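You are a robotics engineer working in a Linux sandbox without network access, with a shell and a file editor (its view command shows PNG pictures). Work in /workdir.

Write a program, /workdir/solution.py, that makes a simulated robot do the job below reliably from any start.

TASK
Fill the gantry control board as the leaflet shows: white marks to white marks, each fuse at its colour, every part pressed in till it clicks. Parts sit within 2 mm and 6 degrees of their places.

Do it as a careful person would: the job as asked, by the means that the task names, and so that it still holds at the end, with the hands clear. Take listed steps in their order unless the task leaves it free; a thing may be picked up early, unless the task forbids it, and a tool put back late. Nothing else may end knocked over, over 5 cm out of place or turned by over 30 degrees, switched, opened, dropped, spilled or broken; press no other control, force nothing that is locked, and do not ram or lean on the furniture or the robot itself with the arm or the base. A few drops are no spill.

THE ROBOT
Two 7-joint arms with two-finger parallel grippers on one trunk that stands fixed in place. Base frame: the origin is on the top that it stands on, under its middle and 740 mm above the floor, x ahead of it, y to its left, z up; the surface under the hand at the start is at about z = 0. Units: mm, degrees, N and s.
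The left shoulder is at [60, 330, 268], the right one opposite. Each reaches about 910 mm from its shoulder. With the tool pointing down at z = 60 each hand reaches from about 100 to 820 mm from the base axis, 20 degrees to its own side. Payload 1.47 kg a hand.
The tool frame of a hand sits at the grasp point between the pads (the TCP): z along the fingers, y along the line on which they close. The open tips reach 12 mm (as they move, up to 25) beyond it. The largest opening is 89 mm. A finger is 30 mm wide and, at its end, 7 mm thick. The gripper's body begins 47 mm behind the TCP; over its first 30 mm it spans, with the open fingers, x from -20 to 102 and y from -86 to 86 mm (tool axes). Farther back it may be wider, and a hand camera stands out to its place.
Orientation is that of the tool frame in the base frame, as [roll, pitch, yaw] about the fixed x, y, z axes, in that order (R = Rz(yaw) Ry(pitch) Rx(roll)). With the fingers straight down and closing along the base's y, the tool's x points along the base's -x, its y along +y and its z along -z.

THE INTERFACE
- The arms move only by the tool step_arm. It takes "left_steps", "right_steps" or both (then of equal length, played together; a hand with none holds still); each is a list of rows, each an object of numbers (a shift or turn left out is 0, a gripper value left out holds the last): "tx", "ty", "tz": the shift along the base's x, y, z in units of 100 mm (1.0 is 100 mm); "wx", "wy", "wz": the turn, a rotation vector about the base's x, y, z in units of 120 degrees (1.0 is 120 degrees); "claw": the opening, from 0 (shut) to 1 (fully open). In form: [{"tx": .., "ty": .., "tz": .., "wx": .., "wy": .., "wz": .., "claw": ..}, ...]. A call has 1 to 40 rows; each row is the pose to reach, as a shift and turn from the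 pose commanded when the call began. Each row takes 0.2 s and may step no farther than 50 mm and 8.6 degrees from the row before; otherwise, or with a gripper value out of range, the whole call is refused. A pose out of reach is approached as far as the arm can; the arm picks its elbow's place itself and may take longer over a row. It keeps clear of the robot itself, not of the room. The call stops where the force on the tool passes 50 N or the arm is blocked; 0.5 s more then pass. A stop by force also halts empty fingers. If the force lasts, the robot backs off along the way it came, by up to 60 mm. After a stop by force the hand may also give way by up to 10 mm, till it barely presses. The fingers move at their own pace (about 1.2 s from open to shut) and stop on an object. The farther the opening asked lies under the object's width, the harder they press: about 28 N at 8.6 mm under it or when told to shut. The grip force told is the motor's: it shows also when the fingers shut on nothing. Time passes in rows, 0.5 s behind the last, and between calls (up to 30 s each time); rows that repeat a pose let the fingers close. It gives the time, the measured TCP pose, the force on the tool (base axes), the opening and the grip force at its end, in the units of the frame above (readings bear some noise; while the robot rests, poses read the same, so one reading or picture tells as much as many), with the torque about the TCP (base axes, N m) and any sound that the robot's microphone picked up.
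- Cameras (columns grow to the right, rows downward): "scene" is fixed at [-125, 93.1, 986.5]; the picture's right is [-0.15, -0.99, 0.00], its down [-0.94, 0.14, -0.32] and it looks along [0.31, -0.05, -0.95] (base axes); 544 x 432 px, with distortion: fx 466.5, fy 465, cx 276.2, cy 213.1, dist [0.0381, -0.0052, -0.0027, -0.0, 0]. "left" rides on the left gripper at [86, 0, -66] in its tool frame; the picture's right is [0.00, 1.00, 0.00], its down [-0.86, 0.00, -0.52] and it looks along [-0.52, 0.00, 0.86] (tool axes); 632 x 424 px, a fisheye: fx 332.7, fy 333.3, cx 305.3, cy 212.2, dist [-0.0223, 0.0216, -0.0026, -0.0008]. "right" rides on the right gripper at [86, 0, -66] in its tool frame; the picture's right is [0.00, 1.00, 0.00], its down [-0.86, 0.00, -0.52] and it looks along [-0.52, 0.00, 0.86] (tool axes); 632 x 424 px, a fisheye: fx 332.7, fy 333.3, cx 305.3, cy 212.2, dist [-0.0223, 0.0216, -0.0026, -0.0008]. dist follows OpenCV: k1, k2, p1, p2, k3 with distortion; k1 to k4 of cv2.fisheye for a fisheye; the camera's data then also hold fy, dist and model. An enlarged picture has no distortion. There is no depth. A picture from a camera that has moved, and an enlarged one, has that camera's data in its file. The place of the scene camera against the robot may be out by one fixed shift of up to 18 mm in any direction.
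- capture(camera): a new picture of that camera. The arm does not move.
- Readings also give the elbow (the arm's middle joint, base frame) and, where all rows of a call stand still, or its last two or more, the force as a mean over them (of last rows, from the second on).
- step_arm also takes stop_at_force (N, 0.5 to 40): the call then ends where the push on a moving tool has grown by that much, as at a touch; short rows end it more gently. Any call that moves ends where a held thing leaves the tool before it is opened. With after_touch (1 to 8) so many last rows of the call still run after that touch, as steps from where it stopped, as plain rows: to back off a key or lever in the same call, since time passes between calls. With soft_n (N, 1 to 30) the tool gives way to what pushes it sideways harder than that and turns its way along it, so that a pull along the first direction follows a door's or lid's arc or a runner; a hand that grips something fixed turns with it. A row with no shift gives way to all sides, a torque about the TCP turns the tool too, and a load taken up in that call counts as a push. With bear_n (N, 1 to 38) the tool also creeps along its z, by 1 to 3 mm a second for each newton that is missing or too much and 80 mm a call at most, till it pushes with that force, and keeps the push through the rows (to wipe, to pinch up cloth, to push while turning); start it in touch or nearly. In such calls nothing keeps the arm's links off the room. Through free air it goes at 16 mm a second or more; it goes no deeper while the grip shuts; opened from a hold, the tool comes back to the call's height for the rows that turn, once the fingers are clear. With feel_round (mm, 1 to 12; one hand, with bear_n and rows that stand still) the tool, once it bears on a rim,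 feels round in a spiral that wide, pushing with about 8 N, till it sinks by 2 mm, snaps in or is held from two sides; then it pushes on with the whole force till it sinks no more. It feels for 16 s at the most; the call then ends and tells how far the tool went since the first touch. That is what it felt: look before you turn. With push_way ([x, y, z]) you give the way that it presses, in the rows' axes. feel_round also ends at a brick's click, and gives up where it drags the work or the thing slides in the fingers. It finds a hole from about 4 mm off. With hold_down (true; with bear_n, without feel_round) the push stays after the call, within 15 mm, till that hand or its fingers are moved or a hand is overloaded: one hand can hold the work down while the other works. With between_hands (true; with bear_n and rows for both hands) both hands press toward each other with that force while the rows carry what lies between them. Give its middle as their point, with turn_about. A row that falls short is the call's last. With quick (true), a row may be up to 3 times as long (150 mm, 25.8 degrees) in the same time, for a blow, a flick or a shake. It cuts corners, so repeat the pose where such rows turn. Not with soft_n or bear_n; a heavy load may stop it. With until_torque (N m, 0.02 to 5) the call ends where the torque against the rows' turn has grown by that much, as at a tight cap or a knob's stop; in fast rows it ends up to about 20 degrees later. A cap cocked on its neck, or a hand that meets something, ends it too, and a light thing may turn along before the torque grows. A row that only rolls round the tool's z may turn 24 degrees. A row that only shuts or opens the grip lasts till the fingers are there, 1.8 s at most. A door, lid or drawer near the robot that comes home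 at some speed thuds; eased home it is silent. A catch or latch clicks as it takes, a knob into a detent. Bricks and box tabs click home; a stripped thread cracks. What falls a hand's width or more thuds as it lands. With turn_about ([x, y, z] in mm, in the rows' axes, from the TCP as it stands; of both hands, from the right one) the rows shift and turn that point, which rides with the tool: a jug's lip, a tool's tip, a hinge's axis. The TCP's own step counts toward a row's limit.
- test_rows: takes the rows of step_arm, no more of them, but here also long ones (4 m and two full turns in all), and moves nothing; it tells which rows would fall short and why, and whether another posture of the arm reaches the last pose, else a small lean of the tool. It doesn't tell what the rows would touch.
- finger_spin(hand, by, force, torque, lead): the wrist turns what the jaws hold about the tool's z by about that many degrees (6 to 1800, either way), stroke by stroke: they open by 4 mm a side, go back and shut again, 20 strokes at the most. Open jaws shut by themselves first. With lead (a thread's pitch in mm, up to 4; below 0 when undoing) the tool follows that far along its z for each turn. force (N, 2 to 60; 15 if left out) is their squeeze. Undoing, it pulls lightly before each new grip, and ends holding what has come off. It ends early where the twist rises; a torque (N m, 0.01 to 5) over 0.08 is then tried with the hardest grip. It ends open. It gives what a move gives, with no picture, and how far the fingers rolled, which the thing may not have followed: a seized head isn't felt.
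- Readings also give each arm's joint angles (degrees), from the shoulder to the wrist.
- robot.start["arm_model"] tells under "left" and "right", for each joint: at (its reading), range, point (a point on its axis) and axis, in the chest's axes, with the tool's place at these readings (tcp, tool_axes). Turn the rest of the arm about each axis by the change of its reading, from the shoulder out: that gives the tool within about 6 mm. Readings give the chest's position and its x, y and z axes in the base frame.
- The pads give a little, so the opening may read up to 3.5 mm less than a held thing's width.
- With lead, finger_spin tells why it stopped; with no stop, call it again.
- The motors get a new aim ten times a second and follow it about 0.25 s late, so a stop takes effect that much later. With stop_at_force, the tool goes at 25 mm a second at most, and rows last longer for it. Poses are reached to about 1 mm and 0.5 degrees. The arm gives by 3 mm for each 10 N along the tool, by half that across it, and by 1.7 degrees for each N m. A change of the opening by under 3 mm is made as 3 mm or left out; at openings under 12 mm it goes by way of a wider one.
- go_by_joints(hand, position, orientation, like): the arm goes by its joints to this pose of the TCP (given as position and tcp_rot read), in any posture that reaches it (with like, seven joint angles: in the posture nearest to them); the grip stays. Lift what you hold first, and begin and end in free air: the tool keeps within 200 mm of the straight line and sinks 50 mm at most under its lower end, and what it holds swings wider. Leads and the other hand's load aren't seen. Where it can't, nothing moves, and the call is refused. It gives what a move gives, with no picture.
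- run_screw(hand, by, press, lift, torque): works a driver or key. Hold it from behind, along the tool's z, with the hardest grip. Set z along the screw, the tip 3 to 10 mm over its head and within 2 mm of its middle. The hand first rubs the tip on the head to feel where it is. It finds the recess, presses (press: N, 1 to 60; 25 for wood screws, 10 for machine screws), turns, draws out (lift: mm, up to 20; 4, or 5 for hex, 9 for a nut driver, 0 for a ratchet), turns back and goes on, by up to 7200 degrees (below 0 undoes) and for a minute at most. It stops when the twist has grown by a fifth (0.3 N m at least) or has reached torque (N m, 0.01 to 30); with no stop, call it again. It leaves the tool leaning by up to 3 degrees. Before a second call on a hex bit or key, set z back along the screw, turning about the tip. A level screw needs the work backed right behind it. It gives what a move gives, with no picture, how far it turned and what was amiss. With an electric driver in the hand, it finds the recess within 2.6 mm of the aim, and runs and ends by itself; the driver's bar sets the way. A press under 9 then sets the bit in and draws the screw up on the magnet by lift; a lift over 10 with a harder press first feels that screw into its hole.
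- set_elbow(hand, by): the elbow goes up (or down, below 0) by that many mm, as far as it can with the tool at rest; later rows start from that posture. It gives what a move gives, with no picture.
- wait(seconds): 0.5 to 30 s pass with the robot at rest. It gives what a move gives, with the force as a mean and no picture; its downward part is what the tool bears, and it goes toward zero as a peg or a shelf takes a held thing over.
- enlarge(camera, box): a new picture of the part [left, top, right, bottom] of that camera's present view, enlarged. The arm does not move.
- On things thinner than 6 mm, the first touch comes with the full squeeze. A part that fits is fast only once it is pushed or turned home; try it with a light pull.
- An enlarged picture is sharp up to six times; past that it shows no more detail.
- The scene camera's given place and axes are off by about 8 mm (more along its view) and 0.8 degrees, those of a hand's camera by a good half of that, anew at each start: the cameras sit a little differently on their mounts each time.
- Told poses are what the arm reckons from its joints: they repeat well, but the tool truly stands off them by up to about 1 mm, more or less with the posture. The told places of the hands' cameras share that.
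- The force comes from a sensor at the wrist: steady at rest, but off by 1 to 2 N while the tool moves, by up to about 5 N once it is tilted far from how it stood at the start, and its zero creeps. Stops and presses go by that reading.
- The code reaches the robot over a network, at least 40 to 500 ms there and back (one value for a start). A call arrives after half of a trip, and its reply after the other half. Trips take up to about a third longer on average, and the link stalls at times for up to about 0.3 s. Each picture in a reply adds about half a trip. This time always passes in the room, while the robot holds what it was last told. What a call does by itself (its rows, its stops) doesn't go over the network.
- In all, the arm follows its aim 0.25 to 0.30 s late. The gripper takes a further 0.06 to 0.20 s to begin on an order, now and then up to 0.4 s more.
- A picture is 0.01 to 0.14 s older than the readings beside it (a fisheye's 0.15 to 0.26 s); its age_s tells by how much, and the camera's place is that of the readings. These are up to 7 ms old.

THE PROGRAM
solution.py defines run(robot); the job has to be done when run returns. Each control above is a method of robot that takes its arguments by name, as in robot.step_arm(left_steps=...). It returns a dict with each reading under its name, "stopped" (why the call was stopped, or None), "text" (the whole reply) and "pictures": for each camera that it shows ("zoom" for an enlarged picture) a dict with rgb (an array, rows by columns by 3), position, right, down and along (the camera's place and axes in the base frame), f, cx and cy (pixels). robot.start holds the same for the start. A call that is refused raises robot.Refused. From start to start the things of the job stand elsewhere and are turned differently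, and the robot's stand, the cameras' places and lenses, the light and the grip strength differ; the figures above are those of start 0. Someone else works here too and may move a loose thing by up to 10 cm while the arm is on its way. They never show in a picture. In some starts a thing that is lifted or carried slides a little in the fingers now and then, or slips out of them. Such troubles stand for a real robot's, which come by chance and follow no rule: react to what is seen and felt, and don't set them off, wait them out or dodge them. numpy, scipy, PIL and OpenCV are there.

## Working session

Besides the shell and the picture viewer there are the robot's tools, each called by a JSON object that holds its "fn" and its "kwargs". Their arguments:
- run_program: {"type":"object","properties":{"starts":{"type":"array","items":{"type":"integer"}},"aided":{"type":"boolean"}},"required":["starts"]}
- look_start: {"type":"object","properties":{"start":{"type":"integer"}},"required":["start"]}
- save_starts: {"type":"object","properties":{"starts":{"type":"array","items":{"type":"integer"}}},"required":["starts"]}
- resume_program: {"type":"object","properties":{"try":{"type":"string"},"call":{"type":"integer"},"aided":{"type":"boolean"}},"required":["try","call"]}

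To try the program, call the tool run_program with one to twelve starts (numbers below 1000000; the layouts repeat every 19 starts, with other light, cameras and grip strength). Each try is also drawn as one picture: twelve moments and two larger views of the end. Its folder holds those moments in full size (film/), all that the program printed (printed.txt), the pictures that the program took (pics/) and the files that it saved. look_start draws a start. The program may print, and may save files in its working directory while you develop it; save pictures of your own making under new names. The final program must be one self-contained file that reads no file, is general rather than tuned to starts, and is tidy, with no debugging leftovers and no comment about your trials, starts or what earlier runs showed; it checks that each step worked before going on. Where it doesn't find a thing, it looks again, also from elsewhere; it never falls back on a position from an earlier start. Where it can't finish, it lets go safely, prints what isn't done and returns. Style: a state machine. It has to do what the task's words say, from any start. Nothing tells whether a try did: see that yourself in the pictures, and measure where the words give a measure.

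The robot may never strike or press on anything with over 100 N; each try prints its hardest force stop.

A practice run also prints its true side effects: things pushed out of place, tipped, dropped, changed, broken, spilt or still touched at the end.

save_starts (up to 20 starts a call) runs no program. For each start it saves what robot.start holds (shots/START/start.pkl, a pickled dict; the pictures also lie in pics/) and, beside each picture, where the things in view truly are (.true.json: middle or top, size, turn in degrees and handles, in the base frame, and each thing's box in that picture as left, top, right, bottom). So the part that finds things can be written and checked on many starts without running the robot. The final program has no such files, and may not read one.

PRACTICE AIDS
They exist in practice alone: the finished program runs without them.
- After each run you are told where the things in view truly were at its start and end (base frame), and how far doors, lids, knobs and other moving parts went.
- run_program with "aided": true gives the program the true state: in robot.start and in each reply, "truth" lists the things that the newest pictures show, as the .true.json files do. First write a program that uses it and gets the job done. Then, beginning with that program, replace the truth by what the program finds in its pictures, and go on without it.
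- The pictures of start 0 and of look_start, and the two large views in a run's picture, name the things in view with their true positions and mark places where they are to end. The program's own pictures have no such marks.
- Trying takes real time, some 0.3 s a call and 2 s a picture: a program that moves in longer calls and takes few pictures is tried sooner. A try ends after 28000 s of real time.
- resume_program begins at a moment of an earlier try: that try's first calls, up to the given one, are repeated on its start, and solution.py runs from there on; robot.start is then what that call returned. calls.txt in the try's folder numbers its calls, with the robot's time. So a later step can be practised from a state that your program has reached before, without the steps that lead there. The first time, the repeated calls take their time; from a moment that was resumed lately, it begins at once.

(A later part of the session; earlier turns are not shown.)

```bash
cd /workdir; cat src/h_finding.py src/i_scout.py
```

```text
# ---------------------------------------------------------- finding things

LEAST_WORTH, SURE_WORTH = 0.22, 0.36
TONE_AXES = np.array([[0.3, 0.3, 0.3], [0.707, -0.707, 0], [0.408, 0.408, -0.816]], np.float32)


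def tones(rgb):
    """Brightness and two colour figures, to which exposure and colour cast only add constants."""
    return np.log(np.asarray(rgb, np.float32) + 10) @ TONE_AXES.T


def tone_of(colour):
    return tones(PALETTE[colour]) - tones(PALETTE['table'])


def shrunk(view, point, half, pixel):
    """The tones of a square round a point, in pixels of this many mm and half of them each
    way, and a mask that is 0 where the view ends or something known stands in front."""
    step, centre = view.scale(point) * pixel, view.project(point)
    grid = centre + step * np.stack(np.meshgrid(*2 * [np.arange(-half, half + 1)]), -1)
    soft = cv2.GaussianBlur(view.rgb, (0, 0), 0.45 * step) if step > 1.5 else view.rgb
    clear = ((grid >= 0) & (grid <= view.size - 1)).all(2).astype(np.float32)
    for outline in view.outlines_before(point):
        cv2.fillConvexPoly(clear, cv2.convexHull(np.round((outline - centre) / step + half).astype(np.int32)), 0)
    return tones(view.sample(soft, grid)), clear


def table_tone(image):
    """The commonest dull tone of a picture."""
    flat = image.reshape(-1, 3)
    return np.median(flat[np.argsort(np.linalg.norm(flat[:, 1:], axis=1))[:max(len(flat) // 2, 1)]], axis=0)


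def correlations(image, clear, drawings, masks):
    """How well each drawing agrees, inside its mask, with each window of an image where that is clear."""
    size = (int(np.sqrt(masks.shape[1])),) * 2
    masks = masks / masks.sum(1, keepdims=True)
    weighted = drawings.transpose(0, 2, 1) * masks[:, None]

    def windows(values):
        return np.lib.stride_tricks.sliding_window_view(values, size, (0, 1)).reshape(-1, masks.shape[1])

    seen, valid = windows(image * clear[..., None]), np.ones_like(masks[:1]) if clear.all() else windows(clear)
    share = valid @ masks.T + 1e-6
    seen_mean = (seen @ masks.T).reshape(-1, 3, len(masks)) / share[:, None]
    drawn_mean = (valid @ weighted.reshape(-1, masks.shape[1]).T).reshape(len(valid), -1, 3).transpose(0, 2, 1) / share[:, None]
    agreement = seen.reshape(len(seen) // 3, -1) @ weighted.reshape(len(masks), -1).T / share - (seen_mean * drawn_mean).sum(1)
    seen_spread = np.maximum(windows((image ** 2).sum(2) * clear) @ masks.T / share - (seen_mean ** 2).sum(1), 0) + 0.002
    drawn_spread = np.maximum(valid @ ((drawings ** 2).sum(2) * masks).T / share - (drawn_mean ** 2).sum(1), 0) + 1e-4
    scale = np.sqrt(np.sqrt(seen_spread * drawn_spread) * (seen_spread + drawn_spread) / 2)
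    return agreement / scale * np.sqrt(np.minimum(share / 0.6, 1))


def likeness(view, shape, poses, slack, detail=16):
    """Compare a view with drawings of a shape at poses that share its middle, each shifted by up to slack
    mm. Gives each pose's best correlation and the pixel where its middle then shows."""
    middle, pixel = apply(poses[0], shape.middle), shape.span / detail
    half, reach, step = int(detail) + 3, int(np.ceil(slack / pixel)), view.scale(middle) * pixel
    size, centre = 2 * half + 1, view.project(middle)
    image, clear = shrunk(view, middle, half + reach, pixel)
    outside = clear > 0
    outside[2:-2, 2:-2] = False
    rim = image[outside] if outside.any() else image[0]
    table = table_tone(rim)
    ground = np.exp(np.linalg.solve(TONE_AXES, np.median(rim, axis=0) - table + tones(PALETTE['table']))) - 10
    blank = np.tile(np.r_[np.maximum(ground, 0), 0].astype(np.float32), (4 * size, 4 * size, 1))
    drawings, masks = [], []
    for pose in poses:
        shade = 0.7 + 0.3 * np.maximum(shape.face_normals @ pose[2, :3], -0.5)
        values = np.c_[shape.face_colours * shade[:, None], np.ones(len(shade))].tolist()
        pixels = 4 * ((view.project(apply(pose, shape.face_corners)) - centre) / step + half) + 1.5
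        canvas = shape.paint(blank.copy(), pixels, apply(inverse(pose), view.eye), values)
        canvas = cv2.GaussianBlur(cv2.resize(canvas, (size, size), interpolation=cv2.INTER_AREA), (3, 3), 0.55)
        drawings.append(tones(canvas[..., :3]).reshape(-1, 3))
        masks.append(np.minimum(cv2.blur(canvas[..., 3], (7, 7)) * 3, 1).ravel())
    scores = correlations(image - table, clear, np.array(drawings), np.array(masks))
    rows, columns = np.divmod(scores.argmax(0), 2 * reach + 1)
    return scores.max(0), centre + step * (np.c_[columns, rows] - reach)


def about_middle(shape, rotation, middle):
    """The pose with this rotation that puts a shape's middle at a point."""
    return placed(rotation, middle) @ frame(None, -shape.middle)


def tipped(up):
    """A rotation that turns this direction of a shape upward."""
    return inverse(axes(X if abs(up[0]) < 0.9 else -Z, up))


def best_matches(view, shape, rotations, middle, slack, count, detail=16):
    """The poses that look most like what a view shows near a point; seen from above, they keep its height."""
    scores, pixels = likeness(view, shape, [about_middle(shape, r, middle) for r in rotations], slack, detail)
    chosen = []
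    for i in np.argsort(-scores):
        if len(chosen) < count and all(gap(rotations[i], rotations[j])[1] > 25 for j in chosen):
            chosen.append(i)
    if lean(view.eye - middle) < 60:
        places = view.at_height(pixels, middle[2])
    else:
        places = view.eye + unit(view.rays(pixels)) * norm(middle - view.eye)
    return [(scores[i], about_middle(shape, rotations[i], places[i])) for i in chosen]


def strength_of(image, colour):
    """How much each pixel's tones look like a colour."""
    chroma, wanted = (image - table_tone(image))[..., 1:], tone_of(colour)[1:]
    if colour == 'black':
        return -1.3 * image[..., 0] - 2 * np.maximum(np.linalg.norm(chroma, axis=2) - 0.15, 0)
    way = unit(wanted)
    return np.clip((chroma @ way - 1.2 * np.abs(chroma @ (-way[1], way[0]))) / (0.6 * norm(wanted)), 0, 1)


def blobs(view, colours, size, least=0.12):
    """The spots of these colours, about this many mm wide, that a view shows: their
    places a little above the table and their strengths, the strongest first."""
    width = size * view.scale(view.at_height(view.size / 2, 0))
    zoom = min(10.0 / width, 1.0)
    image, width = tones(cv2.resize(view.rgb, None, fx=zoom, fy=zoom, interpolation=cv2.INTER_AREA)), width * zoom
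    strength = np.max([strength_of(image, colour) for colour in colours], axis=0).astype(np.float32)
    spot = cv2.GaussianBlur(strength, (0, 0), 0.3 * width) - cv2.GaussianBlur(strength, (0, 0), 0.9 * width)
    rows, columns = np.nonzero((spot == cv2.dilate(spot, np.ones((int(width) | 1,) * 2))) & (spot > least))
    order = np.argsort(-spot[rows, columns])
    pixels = (np.c_[columns, rows][order] + 0.5) * view.size[0] / image.shape[1] - 0.5
    return zip(view.at_height(pixels, 10), spot[rows, columns][order])


def on_level(pose, sink=0.3):
    """The stiffness for a thing that may only slide and turn on what it stands on."""
    return spring((6, 6, sink), (0.3, 0.3, 8), pose)


def find_flat(views, shape):
    """The pose of a large thing that lies flat on the table, or None."""
    matches, fits = [], []
    for view in views:
        middle = view.at_height(view.size / 2, shape.middle[2])
        turns = [turn(Z, a) for a in range(0, 360, 10)]
        matches += [(*match, view) for match in best_matches(view, shape, turns, middle, 130, 2, shape.span // 9)]
    for _, pose, view in sorted(matches, key=lambda match: -match[0])[:5]:
        turns = [turn(Z, heading(pose[:3, 0]) + a) for a in range(-10, 11, 2)]
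        score, pose = best_matches(view, shape, turns, apply(pose, shape.middle), 20, 1, 40)[0]
        fit = fit_edges([view], shape, pose, on_level(pose, 4), (5, 3, 1.5, 1))
        fits.append((fit.support * score * view.shows(apply(pose, shape.points)).mean(), fit.pose))
    worth, pose = max(fits, key=lambda fit: fit[0])
    return pose if worth > 0.1 else None


def find_leaflet(views):
    """The pose of the leaflet, from the long step in brightness along its lower edge; or None."""
    cell, xs, ys = 3.0, np.arange(300, 760, 3.0), np.arange(-520, 720, 3.0)
    grid = np.stack(np.meshgrid(xs, ys, [0.0], indexing='ij'), -1).reshape(-1, 3)
    total, count = np.zeros((len(xs), len(ys)), np.float32), np.zeros((len(xs), len(ys)), np.float32)
    for view in views:
        image = tones(view.sample(view.smooth, view.project(grid).reshape(len(xs), len(ys), 2)))
        colourful = np.maximum(np.linalg.norm((image - table_tone(image))[..., 1:], axis=2) - 0.25, 0)
        paper = 1.3 * image[..., 0] + 2 * image[..., 2] - 3 * colourful
        seen = cv2.erode(view.shows(grid).reshape(total.shape).astype(np.uint8), np.ones((9, 3)), borderValue=0)
        ahead = np.minimum(np.roll(paper, -1, 0), np.roll(paper, -3, 0))
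        total += seen * np.clip(ahead - np.maximum(np.roll(paper, 1, 0), np.roll(paper, 3, 0)), 0, 0.3) / 0.3
        count += seen
    step, yaws, scores = total / np.maximum(count, 1), np.arange(-30, 31), []
    for yaw in yaws:
        kernel = np.zeros((101, 161), np.float32)
        for along in np.arange(-CARD_SIZE[1] / 2 - 24, CARD_SIZE[1] / 2 + 25, cell):
            row, column = np.round(along / cell * level(yaw + 90)[:2]).astype(int) + (50, 80)
            kernel[row, column] += cell / (CARD_SIZE[1] if abs(along) <= CARD_SIZE[1] / 2 else -60)
        scores.append(cv2.filter2D(step, -1, kernel, borderType=cv2.BORDER_CONSTANT))
    scores, fits = np.array(scores), []
    for _ in range(3):
        yaw, row, column = np.unravel_index(scores.argmax(), scores.shape)
        pose = shift(xs[row], ys[column]) @ turn(Z, yaws[yaw]) @ CARD_IN_LEAFLET
        fit = fit_edges(views, CARD, pose, on_level(pose), (8, 4))
        sides = [edges.match(fit.pose, 3.0)[1][edges.points[:, 0] > 10]
                 for edges in (Edges(view, CARD, fit.pose, 4) for view in views) if len(edges.index)]
        fits.append((scores.max() * np.concatenate([[0], *sides]).mean(), fit.pose @ inverse(CARD_IN_LEAFLET)))
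        scores[:, max(row - 12, 0):row + 13] = 0
    worth, pose = max(fits, key=lambda fit: fit[0])
    return pose if worth > 0.15 else None


def judged(views, kind, fit):
    """A fitted part, with how well its colours and edges agree with the views (0 to 1)."""
    alike = np.mean([likeness(view, kind.shape, [fit.pose], 0.1, 22)[0][0] for view in views])
    support = fit.support if len(views) == 1 else np.mean(
        [fit_edges([view], kind.shape, fit.pose, spring(0.5, 0.01), (0.8,)).support for view in views])
    return Part(kind, fit.pose, max(alike, 0) * support, support)


def part_at_rest(view, kind, pixel, bench, slack=9.0):
    """The part, lying or standing in a usual way, that best explains a view near a pixel."""
    shape, floor, matches = kind.shape, bench.floor(view.at_height(pixel, 12)), []
    rests = [(up, floor - ((shape.hull - shape.middle) @ up).min()) for up in kind.rests]
    if floor == HOLDER.high[2]:
        rests.append((Z, floor + shape.middle[2]))
    for up, height in rests:
        rotations = [turn(Z, a) @ tipped(up) for a in range(0, 360, 12)]
        matches += best_matches(view, shape, rotations, view.at_height(pixel, height), slack, 2)
    best = sorted(matches, key=lambda match: -match[0])[:3]
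    fits = []
    for score, pose in best:
        if score > max(0.42, best[0][0] - 0.08):
            rotations = [turn(Z, a) @ placed(pose, (0, 0, 0)) for a in range(-9, 10, 3)]
            pose = best_matches(view, shape, rotations, apply(pose, shape.middle), 1.5, 1, 28)[0][1]
            fits.append(fit_edges([view], shape, pose, resting(Part(kind, pose)), (1.4, 0.8, 0.5)))
    return max((judged([view], kind, fit) for fit in fits), key=lambda part: part.worth, default=None)


def meeting_point(views, pixels):
    """The point that lies nearest to the rays through a pixel of each view."""
    across = [np.eye(3) - np.outer(ray, ray) for ray in (unit(view.rays(pixel)) for view, pixel in zip(views, pixels))]
    return np.linalg.solve(sum(across), sum(matrix @ view.eye for matrix, view in zip(across, views)))


def part_anyhow(views, kind, middle):
    """The part, turned in any way, that best explains two views near a point."""
    shape, fits, tried = kind.shape, [], []
    ups = [level(137.5 * i) * np.sqrt(1 - z * z) + z * Z for i, z in enumerate(np.linspace(-0.98, 0.98, 70))]
    rotations = [turn(Z, a) @ tipped(up) for up in ups if len(kind.turns) == 1 or up[1] > -0.1 for a in range(0, 360, 20)]
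    found = [likeness(view, shape, [about_middle(shape, r, middle) for r in rotations], 8, 13) for view in views]
    for i in np.argsort(-sum(scores for scores, _ in found)):
        if len(tried) < 6 and all(gap(rotations[i], other)[1] > 25 for other in tried):
            tried.append(rotations[i])
            pose = about_middle(shape, rotations[i], meeting_point(views, [pixels[i] for _, pixels in found]))
            fits.append(fit_edges(views, shape, pose, spring(4, 15), (2.5, 1.8, 1.2, 0.8, 0.5)))
    return max((judged(views, kind, fit) for fit in fits), key=lambda part: part.worth)


def measure(views, kind, middle, bench):
    """The part near a point, from close views of it; or None."""
    guesses = [part for part in (part_at_rest(view, kind, view.project(middle), bench) for view in views) if part]
    settled = [judged(views, kind, fit_edges(views, kind.shape, part.pose, resting(part))) for part in guesses]
    best = max(settled, key=lambda part: part.worth, default=Part(kind, about_middle(kind.shape, np.eye(4), middle), 0.0))
    if len(views) > 1:
        askew = [judged(views, kind, fit_edges(views, kind.shape, best.pose, spring(4, 15)))]
        if best.worth < 0.6:
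            askew.append(part_anyhow(views, kind, middle))
        best = max([best] + [part for part in askew if part.worth > best.worth + 0.06], key=lambda part: part.worth)
    return best if best.worth > SURE_WORTH else None


def followed(view, part, stiffness, rotations, slack):
    """A part fitted anew near its expected pose, from which it may have turned by one of these rotations."""
    shape, fits = part.kind.shape, []
    matches = best_matches(view, shape, [rotation @ placed(part.pose, (0, 0, 0)) for rotation in rotations], part.middle, slack, 2, 26)
    for pose in [part.pose] + [pose for _, pose in matches]:
        fits.append(fit_edges([view], shape, pose, stiffness, (1.6, 0.9, 0.5)))

    def likelihood(found):
        astray = (found.middle - part.middle) @ part.pose[:3, :3]
        return found.worth * np.exp(-astray @ stiffness[:3, :3] @ astray / 50)

    return max((judged([view], part.kind, fit) for fit in fits), key=likelihood)


def loose_in_roll(part, stiffness):
    """The stiffness with a round part left free to turn about its axis."""
    if part.kind.round:
        stiffness[5, :] = stiffness[:, 5] = 0
        stiffness[5, 5] = 1 / 20 ** 2
    return stiffness


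def resting(part):
    """The stiffness for a part at rest."""
    return loose_in_roll(part, on_level(part.pose, 0.5))


def spots_of(view, kind, others):
    """The spots in a view that have the colour of a kind of part and are none of these others."""
    return [(spot, strength) for spot, strength in blobs(view, kind.colours, 1.1 * kind.shape.span)
            if view.shows(spot + 0.7 * kind.shape.span * np.array([X, Y, -X, -Y])).all()
            and all(norm((spot - other.middle)[:2]) > 12 for other in others)]


def find_parts(view, kinds, bench):
    """The parts of these kinds that a view seems to show."""
    parts = [part_at_rest(view, kind, view.project(spot), bench, 0.45 * kind.shape.span)
             for kind in kinds for spot, _ in spots_of(view, kind, bench.seated.values())[:18]]
    return [part for part in parts if part and part.worth > LEAST_WORTH]


def distinct(parts):
    """Of sightings that overlap, only the best."""
    kept = []
    for part in sorted(parts, key=lambda part: -part.worth):
        if all(norm((part.middle - other.middle)[:2]) > 0.42 * (part.kind.shape.span + other.kind.shape.span) for other in kept):
            kept.append(part)
    return kept


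def sight_board(view, board, rough):
    """A fit of the board in one view; a rough guess of its pose may be some centimetres off."""
    if not rough:
        return fit_edges([view], BOARD, board, spring(2, 0.5), (1.5, 0.8, 0.5))
    turns, middle = [turn(Z, heading(board[:3, 0]) + a) for a in (-2, 0, 2)], apply(board, BOARD.middle)
    guesses = [best_matches(view, COARSE_BOARD, turns, middle + dz * Z, 22, 1, 44)[0] for dz in (-9, 0, 9)]
    return fit_edges([view], BOARD, max(guesses, key=lambda guess: guess[0])[1], spring(6, 0.7), (4, 2.5, 1.5, 0.8, 0.5))


def calibrate(views, board):
    """The board's pose and each camera's error on its mount, from views of the board (with their
    hands) whose cameras stand as told. Each arm may also misjudge its own place a little."""
    def unpack(values):
        return shift(*values[:2]) @ turn(Z, values[2]), dict(zip(HANDS, values[3:].reshape(2, 9)))

    def misfits(values):
        pose, errors = unpack(values)
        apart = [untwist(inverse(moved(told, errors[hand][6:]) @ twist(errors[hand]) @ seen) @ pose)
                 for hand, told, seen in sights]
        return np.r_[(np.array(apart) / np.repeat((0.25, 0.12), 3)).ravel(),
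                     values[3:] / np.tile((5, 5, 9, 0.5, 0.5, 0.5, 0.7, 0.7, 0.1), 2)]

    cameras, values = [view.camera for _, view in views], np.r_[board[:2, 3], heading(board[:3, 0]), np.zeros(18)]
    for rough in (True, False, False):
        (board, errors), sights = unpack(values), []
        for (hand, view), told in zip(views, cameras):
            view.camera = moved(told, errors[hand][6:]) @ twist(errors[hand])
            fit = sight_board(view, board, rough)
            if fit.support > 0.35:
                sights.append((hand, told, inverse(view.camera) @ fit.pose))
        if any(sum(sight[0] == hand for sight in sights) < 2 for hand in HANDS):
            raise Trouble('the cameras do not see the board well')
        values = least_squares(misfits, values, loss='soft_l1').x
    board, errors = unpack(values)
    return board, {hand: twist(errors[hand]) for hand in HANDS}


# ------------------------------------------------------------ looking round

class Scout:
    """Takes the cameras round the table and keeps the bench up to date."""

    TILES = [(hand, np.array([x, y, 0.0])) for hand, ys in (('left', (425, 210)), ('right', (-5, -220)))
             for y, way in zip(ys, (1, -1)) for x in (130, 340, 530)[::way]]

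    def __init__(self, mover):
        self.mover, self.rig, self.bench = mover, mover.rig, mover.bench
        self.mistaken, self.tours = [], 0

    def look(self, hand, point, radius, but=None):
        """A view that knows what stands in its way."""
        view = self.rig.look(hand, point, radius)
        if self.bench.leaflet is not None:
            view.blockers.append((CARD, self.bench.leaflet @ CARD_IN_LEAFLET))
        view.blockers += [(part.kind.shape, part.pose) for socket, part in self.bench.seated.items() if socket is not but]
        return view

    def tour(self):
        """Views of the whole table: from straight above at first, from a new side each later time."""
        slants, bearings = ((0, 15, 30), range(0, 360, 60)) if not self.tours else (
            (22, 10), [110 * self.tours + a for a in (-40, 0, 40)])
        self.tours += 1
        views = []
        for hand, spot in self.TILES:
            try:
                self.mover.face(hand, spot, 430, slants, bearings, range(0, 360, 90))
            except Trouble:
                continue
            views.append((hand, self.look(hand, spot, 165)))
        return views

    def calibrate_cameras(self):
        """Find how each camera sits on its hand, by looking at the board from all sides."""
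        middle, views = apply(self.bench.board, BOARD.middle), []
        for hand in HANDS[::-1]:
            self.mover.park(OTHER[hand])
            body, stations = self.mover.body(hand), []
            for bearing in range(0, 360, 72):
                pose = axes(level(bearing), -Z, np.r_[min(middle[0], 235), middle[1], 175] + 20 * level(bearing))
                posture = self.mover.posture(hand, pose, body)
                if posture and posture[1] < 3 and least_gap(posed(pose, body), self.bench.obstacles()) > Mover.AIR:
                    stations.append((pose, posture[0]))
            way = np.sign(self.rig.joints(hand)[6]) or 1
            for pose, joints in sorted(stations, key=lambda station: -way * station[1][6]):
                self.mover.travel(hand, pose, joints)
                views.append((hand, self.look(hand, middle, 135)))
        self.bench.board, self.rig.correction = calibrate(views, self.bench.board)

    def survey(self):
        """Find the board, the leaflet, the holder and the loose parts."""
        tour, errors = self.tour(), dict(self.rig.correction)
        views = [view for _, view in tour]
        if self.bench.leaflet is None:
            self.bench.board = find_flat(views, COARSE_BOARD)
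            if self.bench.board is None:
                raise Trouble('the board is not in sight')
            self.bench.board[2, 3] = 0.0
            self.calibrate_cameras()
            for hand, view in tour:
                view.camera = view.camera @ inverse(errors[hand]) @ self.rig.correction[hand]
        leaflet = find_leaflet(views)
        if leaflet is None and self.bench.leaflet is None:
            raise Trouble('the leaflet is not in sight')
        if leaflet is not None:
            self.bench.leaflet = leaflet
            for view in views:
                view.blockers.append((CARD, leaflet @ CARD_IN_LEAFLET))
        self.bench.holder = find_flat(views, HOLDER)
        self.take_stock(views)

    def take_stock(self, views, near=None):
        """Add the parts that these views show to what is known. Weak sightings on the board, those beyond
        the number still missing and mere spots in the colour of a missing part are kept as doubtful."""
        missing = [socket.kind for socket in SOCKETS if socket not in self.bench.seated]
        seen = [part for view in views for part in find_parts(view, [kind for kind in KINDS if kind in missing], self.bench)
                if not any(part.kind is wrong.kind and norm(part.middle - wrong.middle) < 10 for wrong in self.mistaken)]
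        trusted, known = self.bench.loose, self.bench.loose + self.bench.doubtful
        for part in known:
            part.worth *= 0.5 if self.should_show(views, part) else 1.0
        self.bench.loose, self.bench.doubtful = [], []
        for part in distinct(seen + known):
            least = SURE_WORTH if self.bench.floor(part.middle) == BOARD_TOP else LEAST_WORTH
            if part.kind in missing and (part.worth > least or part in trusted):
                missing.remove(part.kind)
                self.bench.loose.append(part)
            elif part.worth > LEAST_WORTH:
                self.bench.doubtful.append(part)
        for kind in KINDS:
            self.bench.doubtful += self.guesses(views, kind, near) if kind in missing else []

    def guesses(self, views, kind, near):
        """Where a part might lie that has the look of none at rest; near a point, or else off the board."""
        guesses = []
        others = [*self.bench.seated.values(), *self.bench.loose, *(part for part in self.mistaken if part.kind is kind)]
        for spot, strength in (found for view in views for found in spots_of(view, kind, others)):
            floor = self.bench.floor(spot)
            chance = floor != BOARD_TOP if near is None else np.exp(-norm((spot - near)[:2]) / 70)
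            pose = about_middle(kind.shape, np.eye(4), np.r_[spot[:2], floor + 0.5 * kind.shape.span])
            guesses.append(Part(kind, pose, LEAST_WORTH * min(strength * chance, 1.0)))
        return [guess for guess in distinct(guesses)[:3] if guess.worth > 0.01]

    @staticmethod
    def should_show(views, part):
        return any(view.shows(apply(part.pose, part.kind.shape.hull), 25).all() for view in views)

    @staticmethod
    def nearer_hand(point):
        return 'left' if point[1] > 20 else 'right'

    def search_near(self, point):
        """Look over the table round a point."""
        hand = self.nearer_hand(point)
        self.mover.face(hand, point, 380)
        self.take_stock([self.look(hand, point, 150)], point)

    def inspect(self, part):
        """Measure a part from two sides. Gives None where it is not there."""
        hand, middle = self.nearer_hand(part.middle), part.middle
        self.mover.face(hand, middle, 215, (20, 10, 35))
        views = [self.look(hand, middle, 42)]
        first = heading(views[0].eye - middle)
        try:
            self.mover.face(hand, middle, 215, (30, 42), [first + a for a in (180, 135, -135, 90, -90)])
            views.append(self.look(hand, middle, 42))
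        except Trouble:
            pass
        return measure(views, part.kind, middle, self.bench)

    def confirmed(self, part):
        """A sighting made sure of and entered as a loose part. Where nothing
        is there, the table round it is searched instead and None is given."""
        plain = part.worth > 0.45 and part.kind.rests[0] is Z and lean(part.pose[:3, 2]) < 10
        seen, trusted = part if plain else self.inspect(part), part in self.bench.loose
        (self.bench.loose if trusted else self.bench.doubtful).remove(part)
        if seen:
            self.bench.loose.append(self.bench.grounded(seen))
            return self.bench.loose[-1]
        self.mistaken.append(part)
        if trusted:
            self.search_near(part.middle)
        return None
```

```bash
cd /workdir; cat src/j_grasp.py
```

```text
# ------------------------------------------------------------------ grasps

STANDOFF = 26.0
LEAST_CONTACT = 11.0
MOST_SEATING_LEAN = 27.0
# The room round a part as a grasp is tried: how much wider than the part the fingers
# open, how far they stay from other things, and what that costs.
ROOMS = ((13.0, 3.0, 0.0), (9.0, 2.0, 0.7), (6.0, 0.8, 2.0))


@dataclass(eq=False)
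class Grasp:
    """A hold with the tool's pose and the held face's points, both in the part's frame."""
    hold: Hold
    tool: np.ndarray
    face: np.ndarray
    cost: float
    opening: float = 0.0

    def contact(self):
        """The area on which a pad bears."""
        x, _, z = apply(inverse(self.tool), self.face).T
        beyond = np.maximum(np.c_[np.abs(x) - PAD_HALF_WIDTH, z - tip_reach(self.hold.width)] + 3, 0)
        return self.hold.area * (np.linalg.norm(beyond, axis=1) < 3).mean()

    def squared(self, kind):
        """The grasp with the pads flat on the held faces and those midway between them."""
        closing = self.tool[:3, 1]
        across = unit(closing * ((1, 1, 0) if kind.round else np.eye(3)[self.hold.axis]))
        position = self.tool[:3, 3] + across * (across @ (self.hold.middle - self.tool[:3, 3]))
        along = unit(np.cross(self.tool[:3, 0], across))
        face = apply(turn(Z, heading(across) - 90), self.hold.points) if kind.round else self.face
        return replace(self, tool=axes(np.cross(across, along), along, position), face=face)

    def boxes(self, opening=None):
        """The room that the hand takes as it opens and shuts, in the tool's frame."""
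        opening = opening or self.opening
        return np.vstack([finger_boxes(self.hold.width, opening), palm_boxes(opening)])


def approaches(kind, way, tilts, slides):
    """Grasps with the fingers pointing about this way (in the part's frame) and their
    tips just level with the held faces; the plainest first."""
    grasps = []
    for hold in kind.holds:
        rolls = (0,) if not kind.round else range(0, 180, 15) if abs(way[2]) > 0.9 else (heading(way),)
        for roll, side, tilt in itertools.product(rolls, (1, -1), tilts):
            across, face = side * turn(Z, roll)[:3, hold.axis], apply(turn(Z, roll), hold.points)
            along = apply(turn(across, tilt), unit(way - (way @ across) * across))
            if along @ way > 0.55:
                tool = axes(np.cross(across, along), along, hold.middle)
                side_reach, _, top = apply(inverse(tool), face).min(0) / 0.92
                cost = (np.degrees(np.arccos(min(along @ way, 1))) / 22) ** 2 + 1.5 * hold.spare
                grasps += [Grasp(hold, tool @ shift(slide, 0, top - tip_reach(hold.width)), face, cost + abs(slide) / 15)
                           for slide in slides if abs(slide) + side_reach < PAD_HALF_WIDTH - 2]
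    return sorted(grasps, key=lambda grasp: grasp.cost)


def sunk(kind, grasp, opening, obstacles, clearance):
    """An approach taken as deep as the obstacles (in the part's frame) let it go, or None."""
    hand, fingers = grasp.boxes(opening), finger_boxes(grasp.hold.width + 1, opening)

    def free(depth):
        tool = grasp.tool @ shift(z=depth)
        return (least_gap(posed(tool, hand), obstacles, 5) > clearance
                and (kind.round or box_gaps(posed(tool, fingers), kind.shape.boxes).min() > 0.4))

    extent = np.ptp(apply(inverse(grasp.tool), grasp.face)[:, 2]) / 0.92
    depth = wanted = deepest = min(kind.grip_depth, extent + 2)
    if not free(wanted):
        depth = 2.0
        if not free(depth):
            return None
        for _ in range(5):
            middle = (depth + deepest) / 2
            depth, deepest = (middle, deepest) if free(middle) else (depth, middle)
    grasp = Grasp(grasp.hold, grasp.tool @ shift(z=depth), grasp.face, grasp.cost, opening)
    if grasp.contact() < LEAST_CONTACT:
        return None
    grasp.cost += 30 / grasp.contact() + 4 * (1 - depth / wanted) ** 2
    return grasp


def widened(boxes, margin):
    """The boxes, grown sideways but not upward."""
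    boxes = boxes.copy()
    boxes[:, 3:6] += margin * np.sqrt(np.maximum(1 - boxes[:, 12:15] ** 2, 0))
    return boxes


@dataclass(eq=False)
class Move:
    """A hand's pose with the joint angles for it, and the cost of the way that it belongs to."""
    cost: float
    hand: str
    pose: np.ndarray
    joints: np.ndarray
    grasp: Grasp = None


def cheapest(moves):
    return min((move for move in moves if move), key=lambda move: move.cost, default=None)


class Planner:
    """Chooses how a part gets from where it lies into its socket."""

    PASSING, SETTING_DOWN = 2.5, 9.0

    def __init__(self, mover):
        self.mover, self.rig, self.bench = mover, mover.rig, mover.bench
        self.barred, self.postures = [], {}

    def bar(self, hand, pose):
        """Remember a pose that turned out not to work."""
        self.barred.append((hand, pose))

    def move(self, hand, pose, grasp=None):
        """The move to a pose while the other arm is parked, or None."""
        if any(hand == other and (np.array(gap(pose, barred)) < (5, 9)).all() for other, barred in self.barred):
            return None
        key = (hand, *(pose[:3, 3] // 20), *(10 * pose[:3, :3]).round().ravel())
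        if key not in self.postures:
            self.postures[key] = self.rig.arms[hand].solve(pose)
        joints = None if self.postures[key] is None else self.rig.arms[hand].solve(pose, self.postures[key])
        if joints is None or self.mover.arm_room(hand, joints) < Mover.AIR / 2:
            return None
        body = hand_boxes(grasp.opening if grasp else 0)
        room = self.mover.room_between(hand, joints, body, Mover.PARKED, hand_boxes(FULL_OPENING))
        if room < -6 or self.mover.own_room(hand, joints, body) < -10:
            return None
        stretch = max(0, norm((pose[:3, 3] - self.rig.arms[hand].foot)[:2]) - 420) / 400
        return Move(self.mover.strain(hand, joints, body) + (max(0, 15 - room) / 10) ** 2 + stretch, hand, pose, joints, grasp)

    def seating(self, hand, grasp, socket, obstacles):
        """The move that seats a part which is held like this, or None."""
        tilt, moves = lean(-grasp.tool[:3, 2]), []
        if tilt > MOST_SEATING_LEAN or grasp.hold.spare:
            return None
        for half_turn in socket.kind.turns:
            pose = self.bench.board @ socket.seat @ turn(Z, half_turn) @ grasp.tool
            if least_gap(posed(pose, grasp.boxes(grasp.hold.width + 7)), obstacles, 5) > 0.3:
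                moves.append(self.move(hand, pose, grasp))
        move = cheapest(moves)
        if move:
            stripe_hidden = socket.kind.round * (np.degrees(np.arccos(np.clip(-grasp.tool[1, 0], -1, 1))) / 35) ** 2
            move.cost += (tilt / 15) ** 2 + stripe_hidden
        return move

    def takings(self, giver, given, socket, obstacles):
        """The grasps with which the other hand could take a part over and seat it; the best first."""
        kind, grasps = socket.kind, []
        giving = np.vstack([posed(given.tool @ shift(z=-back), given.boxes(given.hold.width + 9)) for back in (0, STANDOFF)])
        for grasp in approaches(kind, -Z, (0, -12, 12), (0, -6, 6)):
            if grasps and grasp.cost > min(found.cost for found in grasps) + 0.5:
                break
            grasp = not grasp.hold.spare and sunk(kind, grasp, grasp.hold.width + 11, giving, 2.5)
            if grasp and least_gap(posed(grasp.tool @ shift(z=-STANDOFF), grasp.boxes()), giving, 9) > 6:
                seating = self.seating(OTHER[giver], grasp, socket, obstacles)
                if seating:
                    grasp.cost += seating.cost
                    grasps.append(grasp)
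        return sorted(grasps, key=lambda grasp: grasp.cost)

    def onward_cost(self, hand, grasp, socket, obstacles):
        """What it takes to get a part that is held like this into its socket."""
        seating = self.seating(hand, grasp, socket, obstacles)
        if seating:
            return min(seating.cost, self.SETTING_DOWN)
        takings = lean(-grasp.tool[:3, 2]) > 40 and self.takings(hand, grasp, socket, obstacles)
        return min(self.PASSING + takings[0].cost, self.SETTING_DOWN) if takings else self.SETTING_DOWN

    def picking(self, part, socket):
        """The best move to take a loose part, or None."""
        obstacles, best = self.bench.obstacles(part), None
        near = obstacles[point_gaps(part.middle[None], obstacles)[0] < 200]
        around = [posed(inverse(part.pose), widened(near, margin)) for _, margin, _ in ROOMS]
        least_onward = self.PASSING + 0.5 if lean(part.pose[:3, 2]) > 75 else 0.0
        for approach in approaches(part.kind, -part.pose[2, :3], (0, -12, 12, -24, 24, -36, 36, -48, 48),
                                   (0, -6, 6, -12, 12, -17.5, 17.5, -22, 22)):
            if best and approach.cost + least_onward > best.cost - 0.5:
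                break
            grasps = []
            for (wider, _, cost), boxes in zip(ROOMS, around):
                if not grasps or grasps[-1].cost > approach.cost + cost + 1.5:
                    grasp = sunk(part.kind, approach, approach.hold.width + wider, boxes, 0.4)
                    if grasp:
                        grasp.cost += cost
                        grasps.append(grasp)
            grasp = cheapest(grasps)
            for hand in HANDS if grasp else ():
                move = self.move(hand, part.pose @ grasp.tool, grasp)
                if move and not (best and move.cost + grasp.cost + least_onward > best.cost):
                    move.cost += grasp.cost + self.onward_cost(hand, grasp, socket, obstacles)
                    best = cheapest([best, move])
        return best

    def meeting(self, giver, given, taken):
        """The giver's and the taker's moves for passing a part from one grasp to the other, or None."""
        taker, obstacles, options = OTHER[giver], self.bench.obstacles(), []
        inward, to_giver = {hand: -SIDE[hand] * Y for hand in HANDS}, inverse(taken.tool) @ given.tool
        for tilt, swivel, roll in itertools.product(range(0, 91, 15), (0, -25, 25), range(0, 360, 15)):
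            taking = turn(Z, swivel) @ turn(np.cross(inward[taker], Z), tilt) @ axes(level(roll), -Z)
            ways = {taker: taking[:3, 2], giver: (taking @ to_giver)[:3, 2]}
            if ways[giver][2] < 0.2 and (tilt or not swivel):
                options.append((sum(norm(ways[hand] - unit(inward[hand] - Z + 0.2 * X)) ** 2 for hand in HANDS), taking))
        best = None
        for count, (cost, taking) in enumerate(sorted(options, key=lambda option: option[0])):
            if best and (2 * cost > best[0] or count > 40):
                break
            for place in ((290, 0, 105), (290, 0, 150), (260, 0, 210)):
                poses = {taker: placed(taking, place), giver: placed(taking, place) @ to_giver}
                bodies = {taker: taken.boxes(), giver: given.boxes(given.hold.width + 9)}
                if all(least_gap(posed(poses[hand], bodies[hand]), obstacles) > Mover.AIR + 3 for hand in HANDS):
                    moves = [self.move(giver, poses[giver], given), self.move(taker, poses[taker], taken)]
                    if all(moves) and self.mover.room_between(
                            giver, moves[0].joints, bodies[giver], moves[1].joints, bodies[taker]) > Mover.AIR:
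                        total = 2 * cost + sum(move.cost for move in moves) + place[2] / 100
                        best = min(best or (np.inf,), (total, *moves), key=lambda option: option[0])
                        break
        return best and best[1:]

    def setting_down(self, hand, kind, grasp):
        """The move that lays a held part on a free spot of the table, or None."""
        obstacles, rests, moves = self.bench.obstacles(), [], []
        ups = [unit(-grasp.tool[:3, 2] * (1, 1, 0) + 1e-6 * X)] if kind.round else [X, -X, Y, -Y, Z, -Z]
        for up in ups + [-grasp.tool[:3, 2]]:
            tilt, bottom = lean(-(tipped(up) @ grasp.tool)[:3, 2]), (kind.shape.hull @ up).min()
            hand_low = box_gaps(posed(shift(z=300) @ tipped(up) @ grasp.tool, grasp.boxes()), TABLE).min() - 300
            steady = kind.round or any(abs(up @ rest) > 0.99 for rest in kind.rests)
            rests.append(((tilt / 25) ** 2 + max(0, bottom - hand_low) + 3 * (not steady), shift(z=-min(bottom, hand_low)) @ tipped(up)))
        rest = min(rests, key=lambda option: option[0])[1]
        spots = np.array([(x, y, 40.0) for x in range(170, 460, 20) for y in range(-240, 420, 20)])
        room = point_gaps(spots * (1, 1, 0), obstacles[1:]).min(1)
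        cost = (np.maximum(0, 70 - room) / 15) ** 2 + np.linalg.norm(spots[:, :2] - (310, 60 * SIDE[hand] + 30), axis=1) / 120
        for i in np.argsort(cost)[:30:3]:
            for yaw in range(-180, 180, 30):
                pose = shift(*spots[i, :2]) @ turn(Z, yaw) @ rest @ grasp.tool
                move = least_gap(posed(pose, grasp.boxes()), obstacles[1:]) > 8 and self.move(hand, pose, grasp)
                if move:
                    move.cost += cost[i] + abs(yaw) / 120
                    moves.append(move)
            if len(moves) > 12:
                break
        return cheapest(moves)

    def pressing(self, socket):
        """The move that sets the shut fingertips on a seated part, or None."""
        top = apply(self.bench.board @ socket.seat, (*socket.kind.holds[0].middle[:2], socket.kind.shape.high[2]))
        poses = [axes(level(yaw), -Z, top + tip_reach(0) * Z) for yaw in range(0, 360, 90)]
        obstacles = self.bench.obstacles(self.bench.seated[socket])
        return cheapest(self.move(hand, pose) for hand in HANDS for pose in poses
                        if least_gap(posed(pose, hand_boxes(0)), obstacles) > 2)
```

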